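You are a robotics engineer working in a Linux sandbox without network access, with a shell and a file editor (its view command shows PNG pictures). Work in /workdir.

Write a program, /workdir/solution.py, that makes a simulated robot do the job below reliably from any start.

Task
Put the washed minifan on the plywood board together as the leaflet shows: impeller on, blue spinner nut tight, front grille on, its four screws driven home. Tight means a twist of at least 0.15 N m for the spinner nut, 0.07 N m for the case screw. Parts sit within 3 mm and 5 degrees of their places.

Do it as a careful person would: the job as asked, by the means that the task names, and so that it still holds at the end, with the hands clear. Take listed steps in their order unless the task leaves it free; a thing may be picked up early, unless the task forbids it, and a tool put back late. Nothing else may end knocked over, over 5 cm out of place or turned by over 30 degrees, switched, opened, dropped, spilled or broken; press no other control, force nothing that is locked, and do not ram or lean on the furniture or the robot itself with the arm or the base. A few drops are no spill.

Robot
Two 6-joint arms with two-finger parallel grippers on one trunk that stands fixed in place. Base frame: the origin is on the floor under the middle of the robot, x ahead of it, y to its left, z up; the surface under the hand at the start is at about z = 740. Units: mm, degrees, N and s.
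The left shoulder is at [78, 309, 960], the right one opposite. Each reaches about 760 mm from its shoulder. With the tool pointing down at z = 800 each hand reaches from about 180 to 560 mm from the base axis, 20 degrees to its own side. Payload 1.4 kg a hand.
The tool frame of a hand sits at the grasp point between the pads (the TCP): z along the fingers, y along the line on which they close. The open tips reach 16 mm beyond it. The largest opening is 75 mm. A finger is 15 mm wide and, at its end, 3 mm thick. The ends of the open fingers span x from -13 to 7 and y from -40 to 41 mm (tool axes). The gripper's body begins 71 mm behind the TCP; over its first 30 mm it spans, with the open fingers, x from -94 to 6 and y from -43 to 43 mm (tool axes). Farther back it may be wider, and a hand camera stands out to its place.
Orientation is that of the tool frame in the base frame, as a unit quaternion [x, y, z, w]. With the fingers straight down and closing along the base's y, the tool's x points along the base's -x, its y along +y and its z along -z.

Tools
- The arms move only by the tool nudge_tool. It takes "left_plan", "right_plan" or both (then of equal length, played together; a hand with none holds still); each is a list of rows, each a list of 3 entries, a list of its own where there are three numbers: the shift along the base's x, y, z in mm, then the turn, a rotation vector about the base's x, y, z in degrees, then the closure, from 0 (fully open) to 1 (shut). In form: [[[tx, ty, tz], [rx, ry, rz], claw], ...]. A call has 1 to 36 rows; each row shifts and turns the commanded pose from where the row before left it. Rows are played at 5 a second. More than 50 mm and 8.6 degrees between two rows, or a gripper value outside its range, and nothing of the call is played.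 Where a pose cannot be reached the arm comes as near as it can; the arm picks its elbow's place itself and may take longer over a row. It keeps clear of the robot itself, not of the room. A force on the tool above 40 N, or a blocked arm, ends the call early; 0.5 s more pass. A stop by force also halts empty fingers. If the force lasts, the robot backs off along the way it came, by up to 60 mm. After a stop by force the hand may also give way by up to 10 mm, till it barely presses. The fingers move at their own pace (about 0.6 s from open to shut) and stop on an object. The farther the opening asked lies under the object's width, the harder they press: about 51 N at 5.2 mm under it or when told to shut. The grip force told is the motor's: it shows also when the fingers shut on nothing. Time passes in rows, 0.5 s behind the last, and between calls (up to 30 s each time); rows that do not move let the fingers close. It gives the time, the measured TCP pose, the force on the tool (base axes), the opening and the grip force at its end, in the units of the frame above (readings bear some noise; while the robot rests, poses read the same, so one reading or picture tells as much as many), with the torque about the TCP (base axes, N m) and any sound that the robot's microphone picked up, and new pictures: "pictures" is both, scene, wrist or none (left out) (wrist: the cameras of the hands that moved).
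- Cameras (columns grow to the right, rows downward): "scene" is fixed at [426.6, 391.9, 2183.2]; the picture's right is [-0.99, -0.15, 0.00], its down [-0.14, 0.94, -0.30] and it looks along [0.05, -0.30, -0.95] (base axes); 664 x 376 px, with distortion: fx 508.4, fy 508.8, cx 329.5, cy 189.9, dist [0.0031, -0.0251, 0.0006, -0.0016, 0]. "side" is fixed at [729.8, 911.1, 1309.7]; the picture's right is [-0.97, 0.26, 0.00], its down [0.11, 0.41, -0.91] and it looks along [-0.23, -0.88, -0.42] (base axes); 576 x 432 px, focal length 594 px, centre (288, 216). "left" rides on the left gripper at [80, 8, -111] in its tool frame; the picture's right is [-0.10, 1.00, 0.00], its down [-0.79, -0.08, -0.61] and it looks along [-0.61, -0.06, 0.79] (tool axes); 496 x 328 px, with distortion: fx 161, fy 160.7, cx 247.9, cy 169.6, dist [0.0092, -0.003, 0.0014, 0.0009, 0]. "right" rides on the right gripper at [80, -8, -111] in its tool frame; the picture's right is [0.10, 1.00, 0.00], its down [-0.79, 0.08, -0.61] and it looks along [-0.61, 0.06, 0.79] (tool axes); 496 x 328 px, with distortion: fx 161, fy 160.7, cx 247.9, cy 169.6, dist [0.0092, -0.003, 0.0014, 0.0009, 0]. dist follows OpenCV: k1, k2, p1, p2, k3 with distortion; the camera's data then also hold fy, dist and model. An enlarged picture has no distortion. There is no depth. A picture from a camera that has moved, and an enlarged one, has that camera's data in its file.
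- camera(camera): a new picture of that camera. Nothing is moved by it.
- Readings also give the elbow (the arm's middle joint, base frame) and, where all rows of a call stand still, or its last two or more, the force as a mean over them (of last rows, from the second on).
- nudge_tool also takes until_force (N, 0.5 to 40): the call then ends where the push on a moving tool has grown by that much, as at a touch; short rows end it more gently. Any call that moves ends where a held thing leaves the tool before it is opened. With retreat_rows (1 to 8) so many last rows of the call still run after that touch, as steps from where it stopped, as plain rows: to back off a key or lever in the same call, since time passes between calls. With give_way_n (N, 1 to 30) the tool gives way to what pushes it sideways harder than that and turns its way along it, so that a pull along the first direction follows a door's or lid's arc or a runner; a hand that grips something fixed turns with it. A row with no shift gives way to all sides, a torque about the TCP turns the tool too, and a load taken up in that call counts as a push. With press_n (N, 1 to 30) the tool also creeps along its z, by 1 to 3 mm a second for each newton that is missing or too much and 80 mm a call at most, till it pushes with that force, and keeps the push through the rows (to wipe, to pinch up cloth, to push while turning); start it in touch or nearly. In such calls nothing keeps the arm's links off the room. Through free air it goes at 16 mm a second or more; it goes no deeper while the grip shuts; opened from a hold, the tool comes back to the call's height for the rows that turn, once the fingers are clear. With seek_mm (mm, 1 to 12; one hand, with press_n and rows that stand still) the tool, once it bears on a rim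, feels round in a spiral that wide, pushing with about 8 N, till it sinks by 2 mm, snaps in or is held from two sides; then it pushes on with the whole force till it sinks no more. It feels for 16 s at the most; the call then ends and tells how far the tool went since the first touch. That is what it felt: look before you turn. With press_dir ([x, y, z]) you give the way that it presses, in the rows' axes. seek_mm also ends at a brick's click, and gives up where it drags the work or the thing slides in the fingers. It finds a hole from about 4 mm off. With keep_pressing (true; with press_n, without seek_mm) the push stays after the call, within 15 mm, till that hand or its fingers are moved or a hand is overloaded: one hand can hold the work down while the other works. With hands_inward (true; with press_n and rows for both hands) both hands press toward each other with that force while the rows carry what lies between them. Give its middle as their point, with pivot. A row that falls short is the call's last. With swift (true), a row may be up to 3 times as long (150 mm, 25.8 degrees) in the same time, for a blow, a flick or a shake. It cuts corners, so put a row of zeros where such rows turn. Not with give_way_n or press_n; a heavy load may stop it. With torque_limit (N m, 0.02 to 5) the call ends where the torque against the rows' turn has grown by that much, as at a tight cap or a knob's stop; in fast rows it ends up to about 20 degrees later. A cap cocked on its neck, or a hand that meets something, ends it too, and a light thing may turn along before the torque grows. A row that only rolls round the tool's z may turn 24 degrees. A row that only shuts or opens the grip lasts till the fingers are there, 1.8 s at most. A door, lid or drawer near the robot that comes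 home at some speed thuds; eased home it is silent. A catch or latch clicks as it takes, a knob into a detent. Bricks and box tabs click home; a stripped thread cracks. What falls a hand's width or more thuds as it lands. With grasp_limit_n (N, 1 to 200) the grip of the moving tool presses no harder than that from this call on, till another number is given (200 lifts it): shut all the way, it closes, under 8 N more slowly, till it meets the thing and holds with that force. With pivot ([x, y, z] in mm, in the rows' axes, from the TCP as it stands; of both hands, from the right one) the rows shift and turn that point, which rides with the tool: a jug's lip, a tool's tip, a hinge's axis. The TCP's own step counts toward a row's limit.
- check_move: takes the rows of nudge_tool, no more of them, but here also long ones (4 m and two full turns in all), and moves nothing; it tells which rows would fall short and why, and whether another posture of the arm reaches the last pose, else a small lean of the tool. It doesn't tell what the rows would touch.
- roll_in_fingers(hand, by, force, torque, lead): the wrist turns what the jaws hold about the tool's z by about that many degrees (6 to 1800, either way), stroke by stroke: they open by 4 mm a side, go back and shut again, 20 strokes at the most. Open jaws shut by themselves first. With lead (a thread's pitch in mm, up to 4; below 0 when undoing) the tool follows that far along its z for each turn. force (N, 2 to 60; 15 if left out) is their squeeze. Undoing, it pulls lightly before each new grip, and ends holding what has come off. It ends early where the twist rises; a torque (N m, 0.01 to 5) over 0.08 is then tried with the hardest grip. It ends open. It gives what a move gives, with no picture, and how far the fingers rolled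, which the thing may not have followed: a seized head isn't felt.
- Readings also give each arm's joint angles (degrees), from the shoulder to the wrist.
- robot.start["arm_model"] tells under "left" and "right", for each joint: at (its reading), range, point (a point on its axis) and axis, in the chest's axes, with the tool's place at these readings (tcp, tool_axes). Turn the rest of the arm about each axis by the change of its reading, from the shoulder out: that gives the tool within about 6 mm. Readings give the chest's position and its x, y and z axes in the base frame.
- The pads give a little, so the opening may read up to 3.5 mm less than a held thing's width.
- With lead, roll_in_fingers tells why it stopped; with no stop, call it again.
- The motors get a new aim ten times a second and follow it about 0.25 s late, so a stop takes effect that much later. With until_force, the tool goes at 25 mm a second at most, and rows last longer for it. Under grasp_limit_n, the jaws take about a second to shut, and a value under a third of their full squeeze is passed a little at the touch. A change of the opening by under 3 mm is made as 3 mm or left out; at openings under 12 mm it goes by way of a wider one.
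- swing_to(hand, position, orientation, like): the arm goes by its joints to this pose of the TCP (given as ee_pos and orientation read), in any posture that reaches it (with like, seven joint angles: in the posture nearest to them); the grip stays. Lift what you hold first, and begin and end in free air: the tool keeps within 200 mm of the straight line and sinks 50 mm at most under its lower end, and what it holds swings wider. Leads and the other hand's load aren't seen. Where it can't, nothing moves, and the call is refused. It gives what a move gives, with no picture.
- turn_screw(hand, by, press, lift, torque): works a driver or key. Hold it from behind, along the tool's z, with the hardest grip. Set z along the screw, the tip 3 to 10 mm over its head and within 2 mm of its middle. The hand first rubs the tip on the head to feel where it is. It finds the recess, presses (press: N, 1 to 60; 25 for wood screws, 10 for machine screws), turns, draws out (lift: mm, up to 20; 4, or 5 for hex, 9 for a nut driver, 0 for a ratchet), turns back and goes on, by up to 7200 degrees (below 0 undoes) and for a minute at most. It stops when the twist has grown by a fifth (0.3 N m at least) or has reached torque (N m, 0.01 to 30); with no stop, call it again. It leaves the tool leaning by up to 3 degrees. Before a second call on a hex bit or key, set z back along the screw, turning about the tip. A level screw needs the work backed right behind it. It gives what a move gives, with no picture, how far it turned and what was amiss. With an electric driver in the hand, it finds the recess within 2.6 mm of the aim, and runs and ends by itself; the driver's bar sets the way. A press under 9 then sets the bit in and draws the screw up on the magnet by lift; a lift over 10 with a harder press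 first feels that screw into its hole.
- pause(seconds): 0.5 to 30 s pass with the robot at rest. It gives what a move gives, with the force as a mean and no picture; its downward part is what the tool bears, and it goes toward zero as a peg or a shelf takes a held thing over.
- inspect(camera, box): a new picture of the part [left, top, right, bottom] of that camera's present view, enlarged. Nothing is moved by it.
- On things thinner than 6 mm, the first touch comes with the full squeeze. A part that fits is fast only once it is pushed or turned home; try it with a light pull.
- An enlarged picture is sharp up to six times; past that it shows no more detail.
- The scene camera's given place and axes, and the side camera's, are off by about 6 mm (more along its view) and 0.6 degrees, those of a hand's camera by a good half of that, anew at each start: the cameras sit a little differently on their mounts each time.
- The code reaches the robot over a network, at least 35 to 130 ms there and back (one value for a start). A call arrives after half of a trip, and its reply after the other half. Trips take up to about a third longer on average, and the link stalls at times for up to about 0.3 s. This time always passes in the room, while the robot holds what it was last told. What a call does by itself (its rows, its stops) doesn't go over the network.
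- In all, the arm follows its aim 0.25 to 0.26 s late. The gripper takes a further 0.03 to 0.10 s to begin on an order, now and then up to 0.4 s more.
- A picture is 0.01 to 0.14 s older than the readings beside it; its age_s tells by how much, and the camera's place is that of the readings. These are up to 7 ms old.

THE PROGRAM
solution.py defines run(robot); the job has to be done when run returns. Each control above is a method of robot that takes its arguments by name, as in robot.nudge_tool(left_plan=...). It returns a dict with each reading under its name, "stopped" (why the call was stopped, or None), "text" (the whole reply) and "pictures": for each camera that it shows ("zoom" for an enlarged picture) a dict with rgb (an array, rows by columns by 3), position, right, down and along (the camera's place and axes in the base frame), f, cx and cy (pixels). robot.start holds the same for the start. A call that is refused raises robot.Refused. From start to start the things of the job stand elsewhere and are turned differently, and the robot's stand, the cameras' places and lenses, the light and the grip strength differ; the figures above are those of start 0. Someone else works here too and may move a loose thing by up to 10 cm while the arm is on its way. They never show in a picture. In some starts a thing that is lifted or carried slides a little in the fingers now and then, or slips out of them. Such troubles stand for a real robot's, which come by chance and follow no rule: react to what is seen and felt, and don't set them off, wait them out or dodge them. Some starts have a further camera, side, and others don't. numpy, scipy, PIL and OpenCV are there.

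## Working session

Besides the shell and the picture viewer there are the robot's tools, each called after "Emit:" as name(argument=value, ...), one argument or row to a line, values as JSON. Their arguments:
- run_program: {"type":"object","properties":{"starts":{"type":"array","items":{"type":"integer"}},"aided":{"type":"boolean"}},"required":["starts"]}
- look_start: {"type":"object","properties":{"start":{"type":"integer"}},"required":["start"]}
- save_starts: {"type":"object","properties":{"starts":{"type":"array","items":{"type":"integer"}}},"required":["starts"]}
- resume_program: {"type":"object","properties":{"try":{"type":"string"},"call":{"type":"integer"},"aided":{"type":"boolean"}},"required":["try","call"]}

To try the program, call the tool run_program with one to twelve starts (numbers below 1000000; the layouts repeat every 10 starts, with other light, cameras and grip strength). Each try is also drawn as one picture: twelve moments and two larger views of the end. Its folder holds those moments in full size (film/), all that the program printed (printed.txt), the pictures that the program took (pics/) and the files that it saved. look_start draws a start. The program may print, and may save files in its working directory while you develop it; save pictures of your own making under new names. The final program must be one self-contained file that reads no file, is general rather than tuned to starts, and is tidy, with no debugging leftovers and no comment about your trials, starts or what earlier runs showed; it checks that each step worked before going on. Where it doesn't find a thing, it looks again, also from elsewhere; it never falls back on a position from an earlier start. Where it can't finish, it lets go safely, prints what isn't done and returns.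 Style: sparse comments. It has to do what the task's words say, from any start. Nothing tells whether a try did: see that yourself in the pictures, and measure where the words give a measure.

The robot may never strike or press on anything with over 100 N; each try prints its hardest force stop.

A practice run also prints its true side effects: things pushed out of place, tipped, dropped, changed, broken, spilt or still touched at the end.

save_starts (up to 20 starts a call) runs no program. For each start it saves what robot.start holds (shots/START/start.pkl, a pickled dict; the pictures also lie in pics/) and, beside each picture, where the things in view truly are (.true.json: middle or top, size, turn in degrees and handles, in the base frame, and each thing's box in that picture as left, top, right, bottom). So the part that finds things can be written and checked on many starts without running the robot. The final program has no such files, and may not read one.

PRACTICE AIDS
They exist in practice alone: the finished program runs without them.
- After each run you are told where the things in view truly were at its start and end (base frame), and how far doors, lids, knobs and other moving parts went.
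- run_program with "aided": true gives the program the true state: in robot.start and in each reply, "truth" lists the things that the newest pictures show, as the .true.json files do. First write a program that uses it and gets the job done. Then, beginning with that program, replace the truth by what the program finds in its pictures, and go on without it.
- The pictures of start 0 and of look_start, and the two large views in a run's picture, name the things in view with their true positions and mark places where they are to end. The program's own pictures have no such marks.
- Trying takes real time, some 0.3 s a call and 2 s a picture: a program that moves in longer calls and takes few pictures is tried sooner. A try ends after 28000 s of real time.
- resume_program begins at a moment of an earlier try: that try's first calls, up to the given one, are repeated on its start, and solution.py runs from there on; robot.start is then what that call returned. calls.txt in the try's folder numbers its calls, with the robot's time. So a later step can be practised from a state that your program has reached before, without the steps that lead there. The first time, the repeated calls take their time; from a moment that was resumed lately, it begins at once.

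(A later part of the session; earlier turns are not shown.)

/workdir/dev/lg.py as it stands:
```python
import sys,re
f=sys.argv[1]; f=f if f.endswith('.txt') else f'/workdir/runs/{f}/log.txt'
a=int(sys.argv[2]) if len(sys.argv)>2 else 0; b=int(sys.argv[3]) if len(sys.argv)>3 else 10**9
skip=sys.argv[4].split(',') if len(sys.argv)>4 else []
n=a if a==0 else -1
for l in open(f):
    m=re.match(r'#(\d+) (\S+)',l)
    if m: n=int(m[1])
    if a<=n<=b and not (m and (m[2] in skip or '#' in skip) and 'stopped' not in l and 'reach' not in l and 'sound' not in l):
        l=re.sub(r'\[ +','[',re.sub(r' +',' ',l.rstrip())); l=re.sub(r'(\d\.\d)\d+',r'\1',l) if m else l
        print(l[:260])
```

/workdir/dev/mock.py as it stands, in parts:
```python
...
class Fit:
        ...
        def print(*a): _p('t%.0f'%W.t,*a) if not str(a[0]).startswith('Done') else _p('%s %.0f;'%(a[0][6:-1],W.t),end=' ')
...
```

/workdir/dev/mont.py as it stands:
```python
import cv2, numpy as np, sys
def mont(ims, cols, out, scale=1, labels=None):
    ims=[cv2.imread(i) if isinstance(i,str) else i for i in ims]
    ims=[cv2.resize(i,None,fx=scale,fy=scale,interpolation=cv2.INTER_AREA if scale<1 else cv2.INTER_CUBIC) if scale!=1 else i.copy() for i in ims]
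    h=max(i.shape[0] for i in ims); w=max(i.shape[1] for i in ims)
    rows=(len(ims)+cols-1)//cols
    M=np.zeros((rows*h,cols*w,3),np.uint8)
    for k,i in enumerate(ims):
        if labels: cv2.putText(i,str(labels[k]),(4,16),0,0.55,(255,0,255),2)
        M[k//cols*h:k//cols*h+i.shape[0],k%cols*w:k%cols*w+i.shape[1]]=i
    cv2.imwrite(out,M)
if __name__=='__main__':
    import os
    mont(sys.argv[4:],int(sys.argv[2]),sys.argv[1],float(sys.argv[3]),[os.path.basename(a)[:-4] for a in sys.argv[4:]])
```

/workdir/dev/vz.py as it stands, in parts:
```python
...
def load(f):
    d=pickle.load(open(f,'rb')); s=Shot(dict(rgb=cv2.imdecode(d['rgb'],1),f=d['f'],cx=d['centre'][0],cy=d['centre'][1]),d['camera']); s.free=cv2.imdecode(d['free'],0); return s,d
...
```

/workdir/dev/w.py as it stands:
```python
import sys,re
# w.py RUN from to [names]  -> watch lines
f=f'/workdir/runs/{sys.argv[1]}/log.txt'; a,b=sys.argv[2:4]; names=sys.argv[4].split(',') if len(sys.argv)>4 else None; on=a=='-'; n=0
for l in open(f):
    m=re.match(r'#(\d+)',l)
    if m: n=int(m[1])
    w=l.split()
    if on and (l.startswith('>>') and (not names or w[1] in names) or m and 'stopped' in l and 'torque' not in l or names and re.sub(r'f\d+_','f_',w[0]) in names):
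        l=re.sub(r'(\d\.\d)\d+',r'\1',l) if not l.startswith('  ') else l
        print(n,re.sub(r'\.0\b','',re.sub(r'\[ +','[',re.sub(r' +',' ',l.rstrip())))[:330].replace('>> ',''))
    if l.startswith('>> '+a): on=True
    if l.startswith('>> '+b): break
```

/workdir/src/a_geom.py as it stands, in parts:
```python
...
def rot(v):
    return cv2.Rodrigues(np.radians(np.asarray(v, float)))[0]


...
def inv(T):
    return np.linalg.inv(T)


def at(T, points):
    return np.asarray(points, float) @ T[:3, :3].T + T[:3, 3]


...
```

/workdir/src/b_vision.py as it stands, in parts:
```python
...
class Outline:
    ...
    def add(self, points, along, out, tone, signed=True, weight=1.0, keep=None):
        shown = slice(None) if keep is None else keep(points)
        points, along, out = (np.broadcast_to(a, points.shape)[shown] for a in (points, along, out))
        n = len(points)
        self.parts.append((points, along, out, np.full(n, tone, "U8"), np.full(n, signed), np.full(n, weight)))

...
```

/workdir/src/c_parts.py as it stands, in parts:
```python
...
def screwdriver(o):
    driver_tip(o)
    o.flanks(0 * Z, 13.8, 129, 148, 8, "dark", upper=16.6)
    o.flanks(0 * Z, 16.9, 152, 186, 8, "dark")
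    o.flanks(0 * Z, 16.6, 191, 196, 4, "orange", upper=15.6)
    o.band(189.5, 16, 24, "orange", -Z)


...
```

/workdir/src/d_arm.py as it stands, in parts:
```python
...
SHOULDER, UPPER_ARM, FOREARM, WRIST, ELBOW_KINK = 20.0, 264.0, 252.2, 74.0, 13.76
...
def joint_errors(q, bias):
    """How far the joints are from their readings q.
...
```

View /workdir/v/a.png

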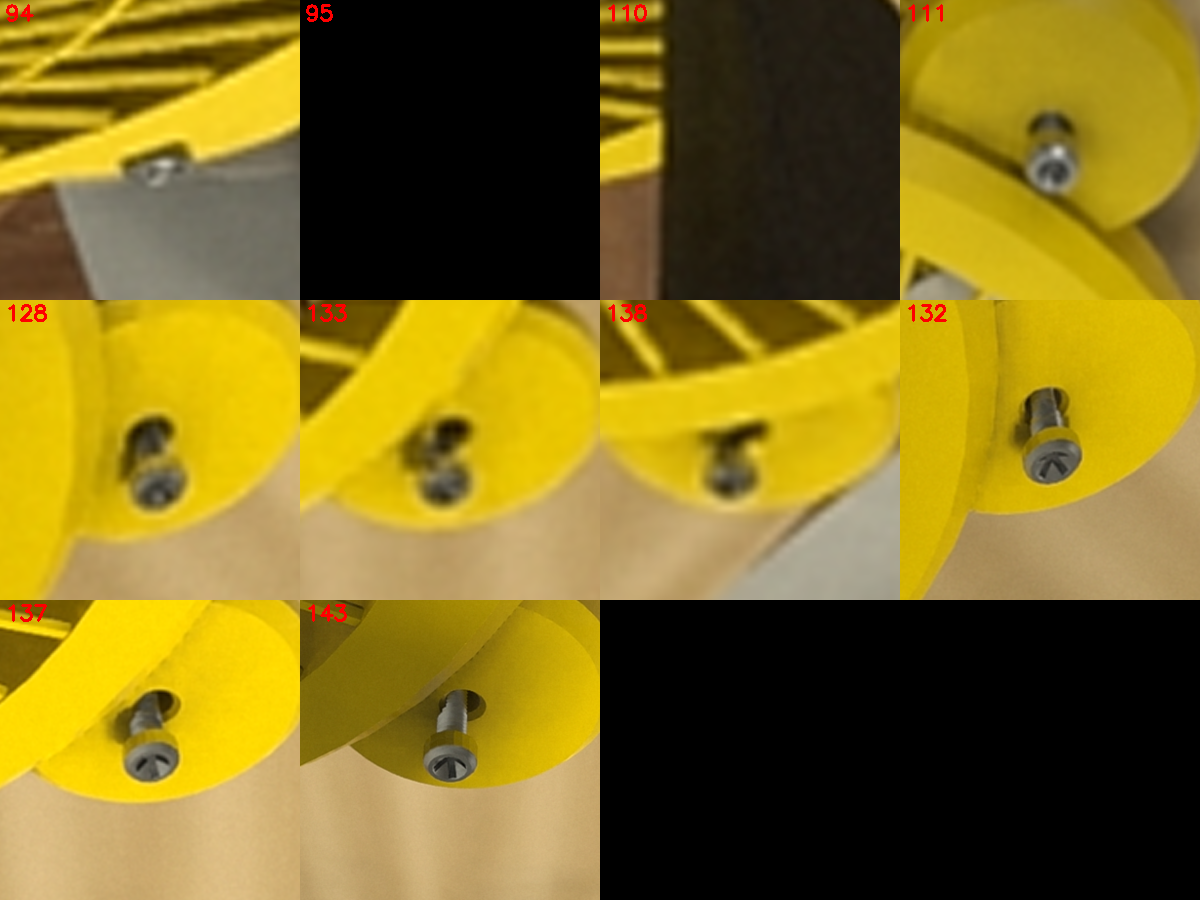

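```bash
cd /workdir; python3 dev/lg.py 038_start45 648 675 | cut -c1-250; grep -h "forearm" runs/038_start45/log.txt | cut -c150-700 | head -3;  python3 dev/w.py 038_start45 put_screws drive_screw take,search,lay | cut -c1-230; grep -c "leant\|rammed\|struck" runs/03[78]*/log.txt | grep -v ":0"; ls runs/038_start45/film
```

```text
#651 travel t927.0 l at [-165.8 -183.2 244.7] err [-0.1 3.1 1.3] [0.2 -0.2 0.5] F [-1.5 -0.3 -1.1] M [0.0, -0.0, 0.0] gap 75.0 0.1
 f251_grille score 0.82 n 370 off [1.08 -0.73 -1.29 0.01 0.02 0.03] 0.1s
 f252_driver_tip score 0.70 n 78 off [4.24 0.13 3.72 -0.81 -2.66 -0. ] 0.2s
 f253_head_on_ear score 0.69 n 80 off [-0.22 0.7 0.3 0.02 -0.06 0. ] 0.1s
>> sight_tip (array([-0.24, 0.69, 0.3 ]), array([-3.44, -2.77, 3.44])) [([409.0, -105.0, 842.0], -101.0, 0)]
>> correct 0.73 [-2.67 0.64 11.68] [134.94 0.47 87.32] [-0.85 -0.01 -0.53]
>> aim t918 [76.1 -76.1] top 10.42 spot 10.10 [-2.67 0.64 11.68] tilt 5.1 [134.94 0.47 87.32] [([409.0, -105.0, 842.0], -101.0, 0)]
#654 travel t931.7 l at [-264.2 -523.3 170.8] err [0.9 -1.9 -0.8 ] [-0.3 -0.2 -0.4] F [1.3 1.1 1.1] M [-0.0, 0.0, -0.0] gap 75.0 0.1
#655 travel t937.6 r at [234.3 11.3 -47.6] err [1.2 1.5 2.4] [1.2 0.6 -0.0] F [-0.6 0.9 -0.5] M [0.0, 0.0, -0.0] gap 31.5 46.3
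 f254_screwdriver score 0.66 n 84 off [6.31 1.31 0.12 0.17 -1.54 -0.04] 0.1s
>> in_hand screwdriver True [131.47 1.81 92.58] [-0.83 -0.01 -0.55]
#657 settle t938.8 r at [235.4 12.6 -61.8] err [0.3 -0.1 -0.8] [0.0 0.0 0.4 ] F [0.4 -0.7 -0.7] M [0.0, 0.0, 0.0] gap 31.5 45.4 the right forearm leant on something, up to 5 N
#658 lay t940.4 r at [228.5 14.4 -68.4] err [6.5 3.6 3.5] [0.8 -1.6 0.2] F [-3.8 -4. 8.6] M [0.0, -0.0, 0.0] gap 31.5 45.9 the right forearm leant on something, up to 25 N
#659 release t941.3 r at [225.1 14.4 -68.1] err [0. 0. 0.] [-0. 0. 0.] F [-1.4 -0.1 3.9] M [0.1, 0.0, -0.0] gap 31.5 46.2 stopped in row 1 (right hand): the arm was blocked (forearm on something outside); the commanded pose is now the measured one th
#660 release t942.3 r at [220.0 18.9 -65.7] err [6.8 0.5 2.7] [-0.3 -1.9 -0.1] F [3.9 0. 10.7] M [1.2, 0.6, -0.4] gap 57.0 0.1 the right forearm leant on something, up to 7 N | stops so far: 1
#661 release t944.4 r at [222.3 19.1 -22.2] err [-1.1 -1.9 -1.5] [-0.4 -0.0 0.0] F [1.5 -0.5 -1.1] M [-0.0, -0.0, 0.0] gap 57.5 0.0 stops so far: 1
>> lay t944 screwdriver
#663 travel t949.3 r at [235.2 -55.7 163.9] err [0.2 0.0 0.7] [-0.2 -0.0 0.0] F [1.2 1.4 1.8] M [-0.0, -0.0, 0.0] gap 75.0 0.1 stops so far: 1
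#666 travel t951.6 r at [233.2 7.1 81.6 ] err [0.4 0.2 0.0] [0.0 -0.0 -0.1] F [-0.2 0.7 -0.1] M [-0.0, 0.0, -0.0] gap 75.0 0.0 stops so far: 1
 f256_screwdriver score 0.28 n 140 off [-0.19 0.54 -4.99 1.48 0. -0.06] 0.2s
 f257_screwdriver score 0.71 n 140 off [4.89 -3.59 3.02 -1.52 -0.09 0.05] 0.1s
>> search t952 screwdriver [379.67 -333.98 761.79] on board [264.22 62.11 -80.14] 97.44491106140093 [('cross scr', [([381.0, -334.0, 769.0], -84.0, 22)])]
#669 travel t957.5 r at [228.8 17.3 -39.0] err [-1.4 0.8 0.6] [-0.0 0.1 -0.2 ] F [0.3 0.6 0.5] M [0.0, 0.0, 0.0] gap 58.0 0.1 stops so far: 1
 f258_screwdriver score 0.81 n 116 off [0.04 3.28 2.85 0.03 -0.2 -0.01] 0.1s
#671 take t959.7 r at [230.4 15.9 -69.3] err [-0.4 -1.8 4.6] [-1.0 0.3 0.2] F [0. 2.9 8.5] M [0.0, 0.2, -0.0] gap 58.0 0.0 stops so far: 1
#672 settle t960.5 r at [230.8 15.3 -67.8] err [-0.9 -1.7 1.3] [-0.8 0.4 0.1] F [1.4 1.4 -1. ] M [-0.0, 0.0, -0.0] gap 58.0 0.1 stops so far: 1
 f259_screwdriver score 0.77 n 109 off [-0.26 0.46 -0.93 0.19 -0.16 0. ] 0.1s
#674 take t962.6 r at [230.6 15.1 -68.1] err [-0.9 -1.4 1.0] [-0.5 0.3 -0.1] F [1.5 1.1 2.7] M [-0.0, 0.0, -0.0] gap 32.8 53.2 stops so far: 1
#675 take t964.5 r at [231.1 14.5 -44.2] err [-0.5 0.0 -1.1] [0.1 0.3 0.0] F [0.2 -0.2 -1.8] M [0.0, -0.0, 0.0] gap 32.8 53.7 stops so far: 1
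>> take t964 screwdriver True 32.8 [140.9 1.04 71.82]
ht forearm leant on something, up to 5 N
 forearm leant on something, up to 25 N
(right hand): the arm was blocked (forearm on something outside); the commanded pose is now the measured one the right forearm leant on something, up to 31 N | stops so far: 1 | stopped in row 1 (right hand): the arm was blocked (forearm on something outside); the commanded pose is now the measured one
409 search t586 screwdriver [292 -341.2 762.5 ] on board [328.9 2.6 -80.1] 137.2 [('cross scr', [([295, -338, 769], -43, 0)])]
425 take t599 screwdriver True 32.8 [-156.6 -0.1 18.3]
435 lay t612 screwdriver
440 search t620 screwdriver [372 -338 763.7] on board [272.3 59.2 -78.2] 96.9 [('cross scr', [([375, -338, 769], -83, 0)])]
449 take t633 screwdriver True 32.9 [138.7 1.3 74.7]
659 #659 release t941.3 r at [225.1 14.4 -68.1] err [0. 0. 0.] [-0. 0. 0.] F [-1.4 -0.1 3.9] M [0.1, 0, -0] gap 31.5 46.2 stopped in row 1 (right hand): the arm was blocked (forearm on something outside); the commanded pose is now
661 lay t944 screwdriver
666 search t952 screwdriver [379.6 -333.9 761.7] on board [264.2 62.1 -80.1] 97.4 [('cross scr', [([381, -334, 769], -84, 22)])]
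675 take t964 screwdriver True 32.8 [140.9 1 71.8]
runs/038_start45/log.txt:11
00_0s.png
01_64s.png
02_130s.png
03_208s.png
04_327s.png
05_508s.png
06_777s.png
07_957s.png
08_1179s.png
09_1452s.png
10_1882s.png
11_2219s.png
```

```bash
cd /workdir; cat runs/038_*/log.txt | grep "^#" | sed -E 's/^.*gap [0-9.]+ [0-9.]+ *//' | sed -E 's/[0-9.]+/N/g' | cut -c1-200 | sort | uniq -c | sort -rn | head -30
```

```text
  10121 
    752 stops so far: N, the hardest at N N
    590 stops so far: N
     16 stopped in row N (left hand): the torque grew by the amount asked; the commanded pose is now the measured one stopped in row N (left hand): the torque grew by the amount asked; the commanded pose is n
      8 the right forearm leant on something, up to N N | stops so far: N
      3 stopped in row N (right hand): the force on the tool passed its limit at N N (the readings are from after the stop); the commanded pose is now the measured one stops so far: N, the hardest at N N | st
      2 the right forearm leant on something, up to N N
      2 stopped in row N (right hand): the held thing left the tool; the commanded pose is now the measured one stopped in row N (right hand): the held thing left the tool; the commanded pose is now the measu
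      2 out of reach right hand out of reach, approached as far as the arm can: row N (row N: the arm would meet the robot's body; short by N mm and N degrees)
      1 stopped in row N (right hand): the arm was blocked (forearm on something outside); the commanded pose is now the measured one the right forearm leant on something, up to N N | stops so far: N | stoppe
```

```bash
cd /workdir; grep -h "forearm" runs/038_start45/log.txt | sed 's/ \+/ /g; s/err.*gap/gap/' | cut -c1-150; cat > dev/t86.py <<'E'
exec(open('dev/vz.py').read())
def links(base,q):
    turn=rot(Z*q[0]); u,f,w=(turn@rot(Y*a)[:,2] for a in (q[1],q[1]+q[2]-ELBOW_KINK,q[1]+q[2]+q[3]))
    return np.cumsum([base+SHOULDER*turn[:,0],UPPER_ARM*u,FOREARM*f,WRIST*w],0)
if __name__=='__main__':
  for r in sorted(glob.glob('runs/038_*')):
    seen=set()
    for f in sorted(glob.glob(r+'/f*screwdriver.pkl')):
        m=pickle.load(open(f,'rb'))['meta']; T=m['hand']
        if T[2,3]<790:
            q=m['joints']+joint_errors(m['joints'],m['bias']); k=tuple((q/25).round())
            if k in seen: continue
            seen.add(k); L=links(m['base'],q)
            print(r[-2:],os.path.basename(f)[:4],T[:3,3].round(),'q',q.round(),'elbow',L[1].round(),'wrist',L[2].round(),'on board',at(inv(m['board']),L[2]).round())
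E
python3 dev/t86.py
```

```text
#657 settle t938.8 r at [235.4 12.63 -61.83] gap 31.5 45.4 the right forearm leant on something, up to 5 N
#658 lay t940.4 r at [228.54 14.46 -68.41] gap 31.5 45.9 the right forearm leant on something, up to 25 N
#659 release t941.3 r at [225.12 14.4 -68.17] gap 31.5 46.2 stopped in row 1 (right hand): the arm was blocked (forearm on something outside); the com
#660 release t942.3 r at [220.01 18.96 -65.75] gap 57.0 0.1 the right forearm leant on something, up to 7 N | stops so far: 1
#1486 lay t2132.4 r at [225.52 12.39 -69. ] gap 31.4 46.4 the right forearm leant on something, up to 10 N | stops so far: 1
#1487 lay t2133.4 r at [224.98 13.09 -69.25] gap 31.4 45.8 the right forearm leant on something, up to 12 N | stops so far: 1
#1488 lay t2134.5 r at [224.76 13.46 -69.53] gap 31.4 45.8 the right forearm leant on something, up to 13 N | stops so far: 1
#1489 lay t2135.5 r at [224.54 13.82 -69.64] gap 31.4 46.4 the right forearm leant on something, up to 18 N | stops so far: 1
#1490 release t2136.3 r at [224.75 14.97 -68.05] gap 31.4 46.1 the right forearm leant on something, up to 18 N | stops so far: 1
#1491 release t2137.3 r at [225.16 14.78 -67.02] gap 58.4 0.0 the right forearm leant on something, up to 7 N | stops so far: 1
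#1492 release t2139.3 r at [226.62 14.92 -21.32] gap 58.4 0.1 the right forearm leant on something, up to 7 N | stops so far: 1
24 f137 [ 241. -253.  773.] q [  0.  19. 140.  29.   6.  39.] elbow [ 166. -299. 1210.] wrist [ 309. -298. 1002.] on board [324.  29. 161.]
24 f143 [ 351. -223.  772.] q [ 33.  35. 118.  35. -19. -67.] elbow [ 203. -207. 1177.] wrist [ 341. -118.  985.] on board [164. -59. 144.]
24 f531 [ 356. -226.  770.] q [  6.  26. 126.  28.   0.  86.] elbow [ 195. -287. 1197.] wrist [ 363. -270. 1010.] on board [268.  54. 170.]
40 f151 [ 232. -273.  773.] q [ -6.  17. 143.  28.   6.  38.] elbow [ 156. -310. 1212.] wrist [ 294. -325. 1002.] on board [323.  25. 160.]
40 f157 [ 291. -253.  773.] q [ 36.  15. 153.   8. -21. -99.] elbow [ 132. -247. 1214.] wrist [ 218. -183.  986.] on board [ 278. -130.  144.]
40 f430 [ 290. -260.  786.] q [ 44.  18. 156.   5. -34. -93.] elbow [ 134. -229. 1211.] wrist [ 196. -170.  973.] on board [ 284. -155.  131.]
40 f677 [ 298. -264.  771.] q [  1.  21. 134.  25.   0.  47.] elbow [ 172. -298. 1207.] wrist [ 330. -296. 1011.] on board [277.  29. 169.]
42 f143 [ 494. -339.  768.] q [ -4.  58.  67.  55.  -0. -16.] elbow [ 303. -315. 1100.] wrist [ 538. -330. 1008.] on board [324.  -9. 168.]
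42 f149 [ 563. -325.  768.] q [-14.  63.  64.  52.  21.  94.] elbow [ 307. -364. 1080.] wrist [ 531. -422.  981.] on board [413. -33. 142.]
42 f150 [ 563. -325.  768.] q [-14.  62.  66.  51.  21.  95.] elbow [ 305. -362. 1084.] wrist [ 529. -418.  982.] on board [410. -35. 143.]
42 f309 [ 566. -320.  786.] q [-10.  61.  59.  59.   7.  98.] elbow [ 307. -341. 1089.] wrist [ 546. -382. 1019.] on board [377. -11. 180.]
42 f610 [ 561. -315.  769.] q [  3.  70.  44.  66.  -0. -66.] elbow [ 327. -286. 1052.] wrist [ 575. -272. 1009.] on board [275.  39. 169.]
43 f140 [ 400. -349.  769.] q [ -8.  39. 102.  38.  -0.  -4.] elbow [ 245. -325. 1164.] wrist [ 443. -351. 1010.] on board [324. -12. 171.]
43 f147 [ 426. -345.  770.] q [-23.  35. 120.  22.  21. 102.] elbow [ 217. -366. 1177.] wrist [ 365. -428.  982.] on board [407. -84. 142.]
43 f573 [ 425. -336.  769.] q [ -0.  40. 101.  39.  -0. -54.] elbow [ 250. -300. 1162.] wrist [ 451. -300. 1009.] on board [273.  -8. 169.]
44 f156 [ 242. -254.  772.] q [ -0.  19. 140.  29.   6.  39.] elbow [ 168. -300. 1209.] wrist [ 310. -300. 1001.] on board [325.  32. 160.]
44 f162 [ 349. -219.  771.] q [ 33.  35. 118.  36. -19. -66.] elbow [ 204. -206. 1176.] wrist [ 342. -115.  985.] on board [162. -62. 145.]
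44 f608 [ 357. -223.  770.] q [  6.  26. 126.  28.   0.  88.] elbow [ 195. -286. 1197.] wrist [ 363. -268. 1010.] on board [266.  52. 170.]
45 f149 [ 252. -305.  774.] q [ -9.  13. 145.  23.  -0.  35.] elbow [ 137. -312. 1217.] wrist [ 285. -334. 1014.] on board [330.  -9. 171.]
45 f150 [ 251. -305.  774.] q [ -9.  12. 145.  22.   0.  34.] elbow [ 136. -312. 1218.] wrist [ 283. -335. 1014.] on board [332. -10. 171.]
45 f156 [ 363. -283.  775.] q [ 22.  32. 122.  31. -20. -74.] elbow [ 210. -239. 1183.] wrist [ 358. -180.  987.] on board [166. -60. 145.]
45 f653 [ 372. -285.  772.] q [ -5.  28. 121.  31.   0.  76.] elbow [ 204. -313. 1193.] wrist [ 379. -330. 1012.] on board [262.  57. 170.]
46 f141 [ 334. -341.  771.] q [-10.  28. 122.  30.   0.   8.] elbow [ 202. -325. 1193.] wrist [ 375. -355. 1011.] on board [329. -10. 171.]
46 f148 [ 436. -360.  770.] q [-24.  39. 111.  29.  21.  93.] elbow [ 229. -377. 1165.] wrist [ 388. -449.  984.] on board [414.  32. 143.]
46 f550 [ 435. -354.  770.] q [ -2.  41. 100.  39.  -1. -63.] elbow [ 252. -306. 1160.] wrist [ 454. -313. 1010.] on board [265.  53. 170.]
47 f146 [ 374. -378.  771.] q [-14.  36. 108.  36.  -0.  -1.] elbow [ 229. -341. 1174.] wrist [ 416. -387. 1011.] on board [327. -13. 171.]
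47 f153 [ 470. -383.  772.] q [-25.  43. 102.  32.  21.  98.] elbow [ 242. -386. 1152.] wrist [ 412. -467.  985.] on board [406.   2. 145.]
47 f535 [ 471. -379.  770.] q [ -5.  49.  85.  46.  -1. -61.] elbow [ 277. -320. 1134.] wrist [ 495. -341. 1010.] on board [264.  54. 170.]
48 f173 [ 241. -243.  772.] q [  2.  18. 142.  27.   7.  45.] elbow [ 161. -296. 1211.] wrist [ 302. -291. 1002.] on board [323.  24. 161.]
48 f180 [ 286. -209.  774.] q [ 46.  18. 148.  14. -20. -91.] elbow [ 130. -228. 1211.] wrist [ 214. -142.  989.] on board [ 275. -142.  148.]
48 f607 [ 291. -212.  773.] q [ 12.  19. 135.  25.   0.  56.] elbow [ 166. -277. 1209.] wrist [ 322. -243. 1014.] on board [274.   6. 173.]
49 f160 [ 392. -379.  771.] q [-13.  39. 103.  38.  -0.  -2.] elbow [ 241. -342. 1165.] wrist [ 435. -388. 1011.] on board [327. -13. 171.]
49 f166 [ 490. -387.  772.] q [-25.  47.  94.  36.  21.  97.] elbow [ 254. -389. 1139.] wrist [ 435. -472.  985.] on board [410.   5. 145.]
49 f727 [ 495. -378.  770.] q [ -5.  53.  76.  51.  -0. -62.] elbow [ 291. -320. 1118.] wrist [ 518. -341. 1010.] on board [264.  59. 170.]
51 f150 [ 240. -266.  771.] q [ -4.  18. 142.  28.   6.  40.] elbow [ 163. -307. 1211.] wrist [ 302. -316. 1001.] on board [323.  26. 160.]
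51 f156 [ 283. -228.  773.] q [ 43.  16. 152.  11. -20. -95.] elbow [ 128. -237. 1214.] wrist [ 209. -162.  987.] on board [ 275. -147.  146.]
51 f329 [ 328. -180.  772.] q [ 44.  30. 127.  27. -21. -79.] elbow [ 170. -194. 1188.] wrist [278. -91. 985.] on board [ 176. -146.  143.]
51 f764 [ 333. -174.  773.] q [ 44.  26. 133.  19. -20. -92.] elbow [ 159. -204. 1196.] wrist [ 260. -106.  987.] on board [ 200. -148.  146.]
51 f786 [ 333. -174.  770.] q [ 17.  28. 122.  30.  -0.  62.] elbow [ 198. -256. 1193.] wrist [ 365. -204. 1010.] on board [199.  -6. 169.]
```

View /workdir/runs/038_start45/film/07_957s.png

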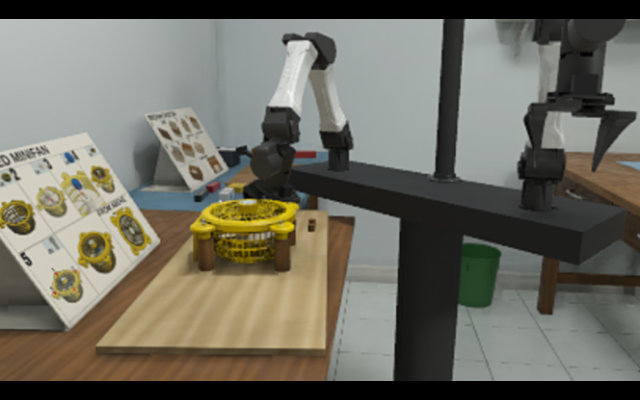

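```bash
cd /workdir; for f in runs/0[1-3]*/log.txt; do grep -B8 "held thing left the tool" $f | grep -E "^#" | awk -v f=$f '/left the tool/{print f, prev; print "      ", substr($0,1,70)} {match($0,/gap [0-9.]+/); prev=substr($0,1,60) " " substr($0,RSTART,RLENGTH)}'; done | sed 's/ \+/ /g' | paste - - | cut -c1-200 | head -50; ls runs | cut -c1-3 | uniq -c | tr '\n' ' '
```

```text
runs/014_start4/log.txt #24 slide_board t30.1 r at [ 179.14 -128. -67.99] err [0. gap 38.0	 #25 slide_board t31.6 r at [ 171.43 -126.16 -67.78] err [0. 0. 0.] [-
runs/020_start2/log.txt #55 pick t93.5 l at [-254.41 -0.81 -43.58] err [ 0.37 0. gap 41.0	 #56 pick t95.2 l at [-253.61 -0.19 -19.23] err [0. 0. 0.] [0. 0. 0.
runs/023_start2/log.txt #161 take t225.8 r at [ 219.36 -130.16 -25.87] err [-0.54 gap 7.8	 #162 travel t227.5 r at [ 212.59 -123.28 112.02] err [0. 0. 0.] [ 0. 
runs/033_start1/log.txt #220 take t342.0 l at [-245.67 -8.07 -25.3 ] err [-3.49 gap 40.6	 #221 travel t345.1 l at [-210.83 -2.72 81.84] err [0. 0. 0.] [-0. 
runs/033_start10/log.txt #383 take t528.1 r at [224.95 -79.34 -46.52] err [-0.03 0.3 gap 8.0	 #384 take t529.7 r at [224.74 -78.67 -21.94] err [0. 0. 0.] [ 0. -0. -
runs/033_start13/log.txt #218 grip_peg t297.1 r at [ 174.14 -129.88 -67.32] err [ 1. gap 17.5	 #219 slide_board t304.3 r at [ 53.53 -78.23 -65.63] err [0. 0. 0.] [-0
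runs/033_start2/log.txt #385 take t555.1 r at [317.34 26.82 -58.92] err [ -1.04 -4 gap 32.3	 #386 travel t557.2 r at [296.9 27.83 26.93] err [0. 0. 0.] [ 0. -0.
runs/033_start8/log.txt #901 take t1267.3 r at [314.8 75.05 -45.46] err [ 0.67 0. gap 33.0	 #902 travel t1273.9 r at [332.57 -50.54 -22.78] err [0. 0. 0.] [ 0. -0
runs/034_start13/log.txt #261 take t324.1 r at [173.25 -43.46 -47.58] err [ 0.28 0.3 gap 7.6	 #263 travel t326.8 r at [141.62 -35.47 50.67] err [0. 0. 0.] [-0. -0.
runs/034_start2/log.txt #677 grip_peg t889.3 r at [ 174. -125.08 -68.62] err [ 0. gap 17.5	 #678 slide_board t894.9 r at [102.56 -18.43 -65.49] err [0. 0. 0.] [0.
runs/034_start5/log.txt #23 grip_peg t39.3 r at [ 169.53 -127.77 -56.77] err [3.52 gap 16.8	 #24 slide_board t40.7 r at [ 159.29 -129.49 -65.99] err [0. 0. 0.] [-
runs/037_start22/log.txt #567 take t695.9 r at [317.85 12.71 -51.55] err [ 0.31 -0.0 gap 32.0	 #568 travel t698.4 r at [321.33 1.13 -18.17] err [0. 0. 0.] [-0. -0.
runs/038_start51/log.txt #799 take t1126.5 r at [272.3 -42.3 -46.77] err [-0.52 0. gap 31.9	 #800 travel t1128.7 r at [162.03 -35.64 30.84] err [0. 0. 0.] [ 0. -0
runs/038_start51/log.txt #1701 take t2414.2 r at [184.41 -60.59 -49.55] err [ 3.45 gap 32.9	 #1702 travel t2415.8 r at [165.35 -54.37 16.77] err [0. 0. 0.] [ 0. 
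      2 002       1 003       1 004       1 005       1 006       4 007       6 008       4 009       1 010       2 011       1 012       1 013       4 014       2 015       2 016       4 017       1 018       1 019       6 020       1 021       1 022       1 023       1 024      10 025       1 026       1 027       1 028       1 029       1 030       1 031       6 032      12 033      12 034       1 035       1 036      12 037      12 038 
```

```bash
cd /workdir; python3 dev/w.py 038_start49 drive_screw xx aim,land,correct,strokes,sight_tip | sed -n 30,110p | cut -c1-150
```

```text
750 correct 1.2 [1.4 -1.5 3.6 ] [140.5 -2.5 77.1] [-0.8 -0 -0.4]
752 sight_tip (array([-0.1, 0.4, -0]), array([-3.2, -1.2, -0.7])) [([602, -12, 846], 128, 0)]
752 correct 2.9 [-0 -2.5 3.6] [139.3 -1.4 79.6] [-0.8 -0 -0.4]
755 strokes t996 False
757 sight_tip (array([-1.1, -0.2, -0.1]), array([-0.2, 0.9, -0.2])) [([602, -12, 846], 128, 0)]
761 sight_tip (array([-0.1 , 0.1, 0]), array([1.7, -0.6, -1.9])) [([602, -12, 846], 128, 0)]
761 correct 1.6 [1.5 -4 9.8] [139.4 0.1 79.5] [-0.8 -0 -0.4]
761 aim t996 [-76.1 76.1] top 14.2 spot 13.9 [1.5 -4 9.8] tilt 0.7 [139.4 0.1 79.5] [([602, -12, 846], 128, 0)]
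764 sight_tip (array([-0, -0, -0.2]), array([-0.7, 1.7, -1.1])) [([602, -12, 846], 128, 0)]
764 correct 2.1 [-1.6 -0.3 3.4] [138.4 -0.2 81.3] [-0.8 -0 -0.4]
766 sight_tip (array([-0, -0.1, -0.1]), array([0.2, -1.4, -1.5 ])) [([602, -12, 846], 128, 0)]
766 correct 1.6 [-0 -1.8 4.2] [138.2 1.3 81.8] [-0.8 -0 -0.4]
768 sight_tip (array([-0, -0.1, -0.1]), array([0.9, -0.1, -1])) [([602, -12, 846], 128, 0)]
768 correct 0.6 [0.9 -1.4 4.5] [138.2 1.9 81.8] [-0.8 -0 -0.4]
770 sight_tip (array([-0, -0.1, -0.1]), array([0.4, 2.6 , -0.8])) [([602, -12, 846], 128, 0)]
770 correct 1.5 [-0.2 -0.4 4.4 ] [137.6 0.8 82.8] [-0.8 -0 -0.4]
772 land t1015 [0.6 -0.6 -2.8] 9.9 -0
776 sight_tip (array([-0.1, -0, -0.2]), array([2.8, 1.4, -0.3 ])) [([602, -12, 845], 51, 0)]
776 correct 1.7 [-0.8 1.3 3.7] [138.3 0.2 81.4] [-0.8 -0 -0.4]
778 sight_tip (array([-0, 0, -0.2 ]), array([1.7, 1.3, -0.9])) [([602, -12, 845], 51, 0)]
778 correct 0.3 [-0.1 -0.5 5.1] [138.4 -0 81.2] [-0.8 -0 -0.4]
780 land t1026 [2.5 2.2 -1.2] 12.3 -0
781 strokes t1027 False
783 sight_tip (array([-1.1, -0.3, -0.2]), array([0.6, 3.3, 2. ])) [([602, -12, 845], 51, 0)]
787 sight_tip (array([-0.4 , 0.4, -0.2]), array([0.9, 4.1, 1.5])) [([602, -12, 845], 51, 0)]
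787 correct 4.2 [2.2 5.3 17.4 ] [137 -4. 80.3] [-0.8 -0. -0.4]
787 aim t1027 [-76.1 76.1] top 13.6 spot 13.7 [2.2 5.3 17.4 ] tilt 1.3 [137 -4. 80.3] [([602, -12, 845], 51, 0)]
790 sight_tip (array([-0.4, 0.4, -0.3]), array([2.1, -2.6, -2.1])) [([602, -12, 845], 51, 0)]
790 correct 2.7 [1.6 -1.8 4] [137.5 -1.4 79.6] [-0.8 -0. -0.4]
792 sight_tip (array([-0.3, 0.4, -0.4]), array([0.7, 0.9, -0.5])) [([602, -12, 845], 51, 0)]
792 correct 0.3 [-0.6 -0 5.3] [137.5 -1.6 79.7] [-0.8 -0. -0.4]
794 land t1043 [1.1 0 -1.8] 10.2 0
798 sight_tip (array([-0.4, 0.3, -0.2]), array([3.2, 1.8, -0.5])) [([602, -12, 845], -14, 0)]
798 correct 1.6 [0.5 0 4.6] [138.1 -2.4 78.3] [-0.8 -0. -0.4]
800 land t1052 [3.3 -0.1 -0.6] 12.8 0
804 sight_tip (array([-0.5, 0.4, -0.2]), array([6.1, -1.1, -3])) [([602, -12, 845], -101, 0)]
804 correct 3.6 [2.9 -4.7 1] [139.6 -0.1 75.9] [-0.8 -0. -0.4]
806 strokes t1060 False
808 sight_tip (array([-0.4, -0.1, -0. ]), array([3.8, 2.1 , -0.5])) [([602, -12, 845], -101, 0)]
812 sight_tip (array([-0.1, 0.1, -0.2]), array([4.6, 3.1, -1.7 ])) [([602, -12, 845], -101, 0)]
812 correct 4.5 [7.5 -3.7 7.9] [142 -3.1 73.4 ] [-0.8 -0 -0.4]
812 aim t1060 [-76.1 76.1] top 13.3 spot 13.4 [7.5 -3.7 7.9] tilt 2.5 [142 -3.1 73.4 ] [([602, -12, 845], -101, 0)]
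815 sight_tip (array([0.4, -1.1, -0.8]), array([-0.8 , -4.1, -2])) [([602, -12, 845], -101, 0)]
815 correct 3.5 [-1.3 -2.2 3.6] [141.9 0.3 74.3] [-0.8 -0 -0.4]
817 strokes t1073 False
819 sight_tip (array([-1, -0.3, -0.1]), array([-0.1, -1. , -0.6])) [([602, -12, 845], -101, 0)]
823 sight_tip (array([-0, 0.2 , -0]), array([-0.5, -0.1 , -0.9])) [([602, -12, 845], -101, 0)]
823 correct 1.1 [-0.1 0.3 12.1] [142.6 0.3 75.2] [-0.8 -0 -0.4]
823 aim t1073 [-76.1 76.1] top 13.6 spot 13.4 [-0.1 0.3 12.1] tilt 0.3 [142.6 0.3 75.2] [([602, -12, 845], -101, 0)]
826 sight_tip (array([-0, 0.1 , -0.1 ]), array([0.2, -0.9, -0.4])) [([602, -12, 845], -101, 0)]
826 correct 0.8 [1.3 -1.4 2.4] [142.7 1.1 75.1] [-0.8 -0 -0.4]
828 sight_tip (array([0, 0.2 , -0.1]), array([-0, -0.7, -0.2])) [([602, -12, 845], -101, 0)]
828 correct 0.5 [1.4 -1.2 3.2 ] [142.8 1.7 75.1] [-0.8 -0 -0.4]
830 sight_tip (array([-0, 0.2 , -0]), array([0.4, 2, 0.4])) [([602, -12, 845], -101, 0)]
830 correct 1.4 [-0.9 1.2 6.2] [142.7 0.3 75] [-0.8 -0 -0.4]
832 sight_tip (array([0, 0.2 , -0.1]), array([-0.1, 0.1, -0.5])) [([602, -12, 845], -101, 0)]
832 correct 0.6 [-0.3 -0.3 3] [142.5 0.5 75.6] [-0.8 -0 -0.4]
834 land t1092 [2.9 -0.8 -4.8] 5.2 0
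838 sight_tip (array([0. , 0.1, -0]), array([0.6 , 1.1, -0.1 ])) [([602, -12, 845], 167, 0)]
838 correct 0.5 [0.2 0.4 4.7] [142.4 -0 75.5] [-0.8 -0 -0.4]
840 land t1101 [2.7 0.4 -3.8 ] 8.7 -0
844 sight_tip (array([-0, 0.2, 0]), array([1, -0.4, -0.6])) [([602, -12, 845], 78, 0)]
844 correct 0.7 [0.8 -0.1 3.4] [142.7 0.5 75.1] [-0.8 -0 -0.4]
846 land t1110 [1.9 1 -2.1] 10.6 -0
847 strokes t1111 False
849 sight_tip (array([-1.2, -0.4, -0]), array([2.1, 1.1, -0])) [([602, -12, 845], 78, 0)]
853 sight_tip (array([-0.1, 0, -0.3 ]), array([0.4, 1.6, 0.2])) [([602, -12, 845], 78, 0)]
853 correct 3.1 [1.3 3.2 13.4] [143.9 -2.1 74] [-0.8 -0 -0.4]
853 aim t1111 [-76.1 76.1] top 13.2 spot 13 [1.3 3.2 13.4] tilt 0.8 [143.9 -2.1 74] [([602, -12, 845], 78, 0)]
856 sight_tip (array([-0, 0, -0.3]), array([1.8, 1.4, -1.6])) [([602, -12, 845], 78, 0)]
856 correct 0.2 [-0.4 -0 3.4] [143.8 -2.1 74.2] [-0.8 -0 -0.4]
858 land t1125 [3.4 0.7 -4.5] 8.2 0
862 sight_tip (array([-0.2, -0.1, -0.1]), array([1, -0.8, -0.6 ])) [([602, -12, 845], -12, 0)]
862 correct 1 [0.9 -1.8 4] [144.2 -1.3 73.7] [-0.8 -0 -0.4]
864 sight_tip (array([-0.2, -0, -0.2]), array([0.2, 0.4, -1])) [([602, -12, 845], -12, 0)]
864 correct 0.7 [-0.3 0.5 3.9] [143.8 -1.1 74.4] [-0.8 -0 -0.4]
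866 land t1136 [1.6 -0.1 -4.8] 8.4 -0
870 sight_tip (array([-0.1, -0, -0.2]), array([0.1, -0.1, -0.9])) [([602, -12, 844], -101, 0)]
870 correct 0.8 [-0.1 -0.2 3.8] [143.6 -0.6 74.9] [-0.8 -0 -0.4]
872 land t1145 [2.5 0.2 -4.8] 3.7 0
876 sight_tip (array([-0, 0, -0.3 ]), array([1.4 , 0.8, 0.2])) [([602, -12, 844], 168, 0)]
```

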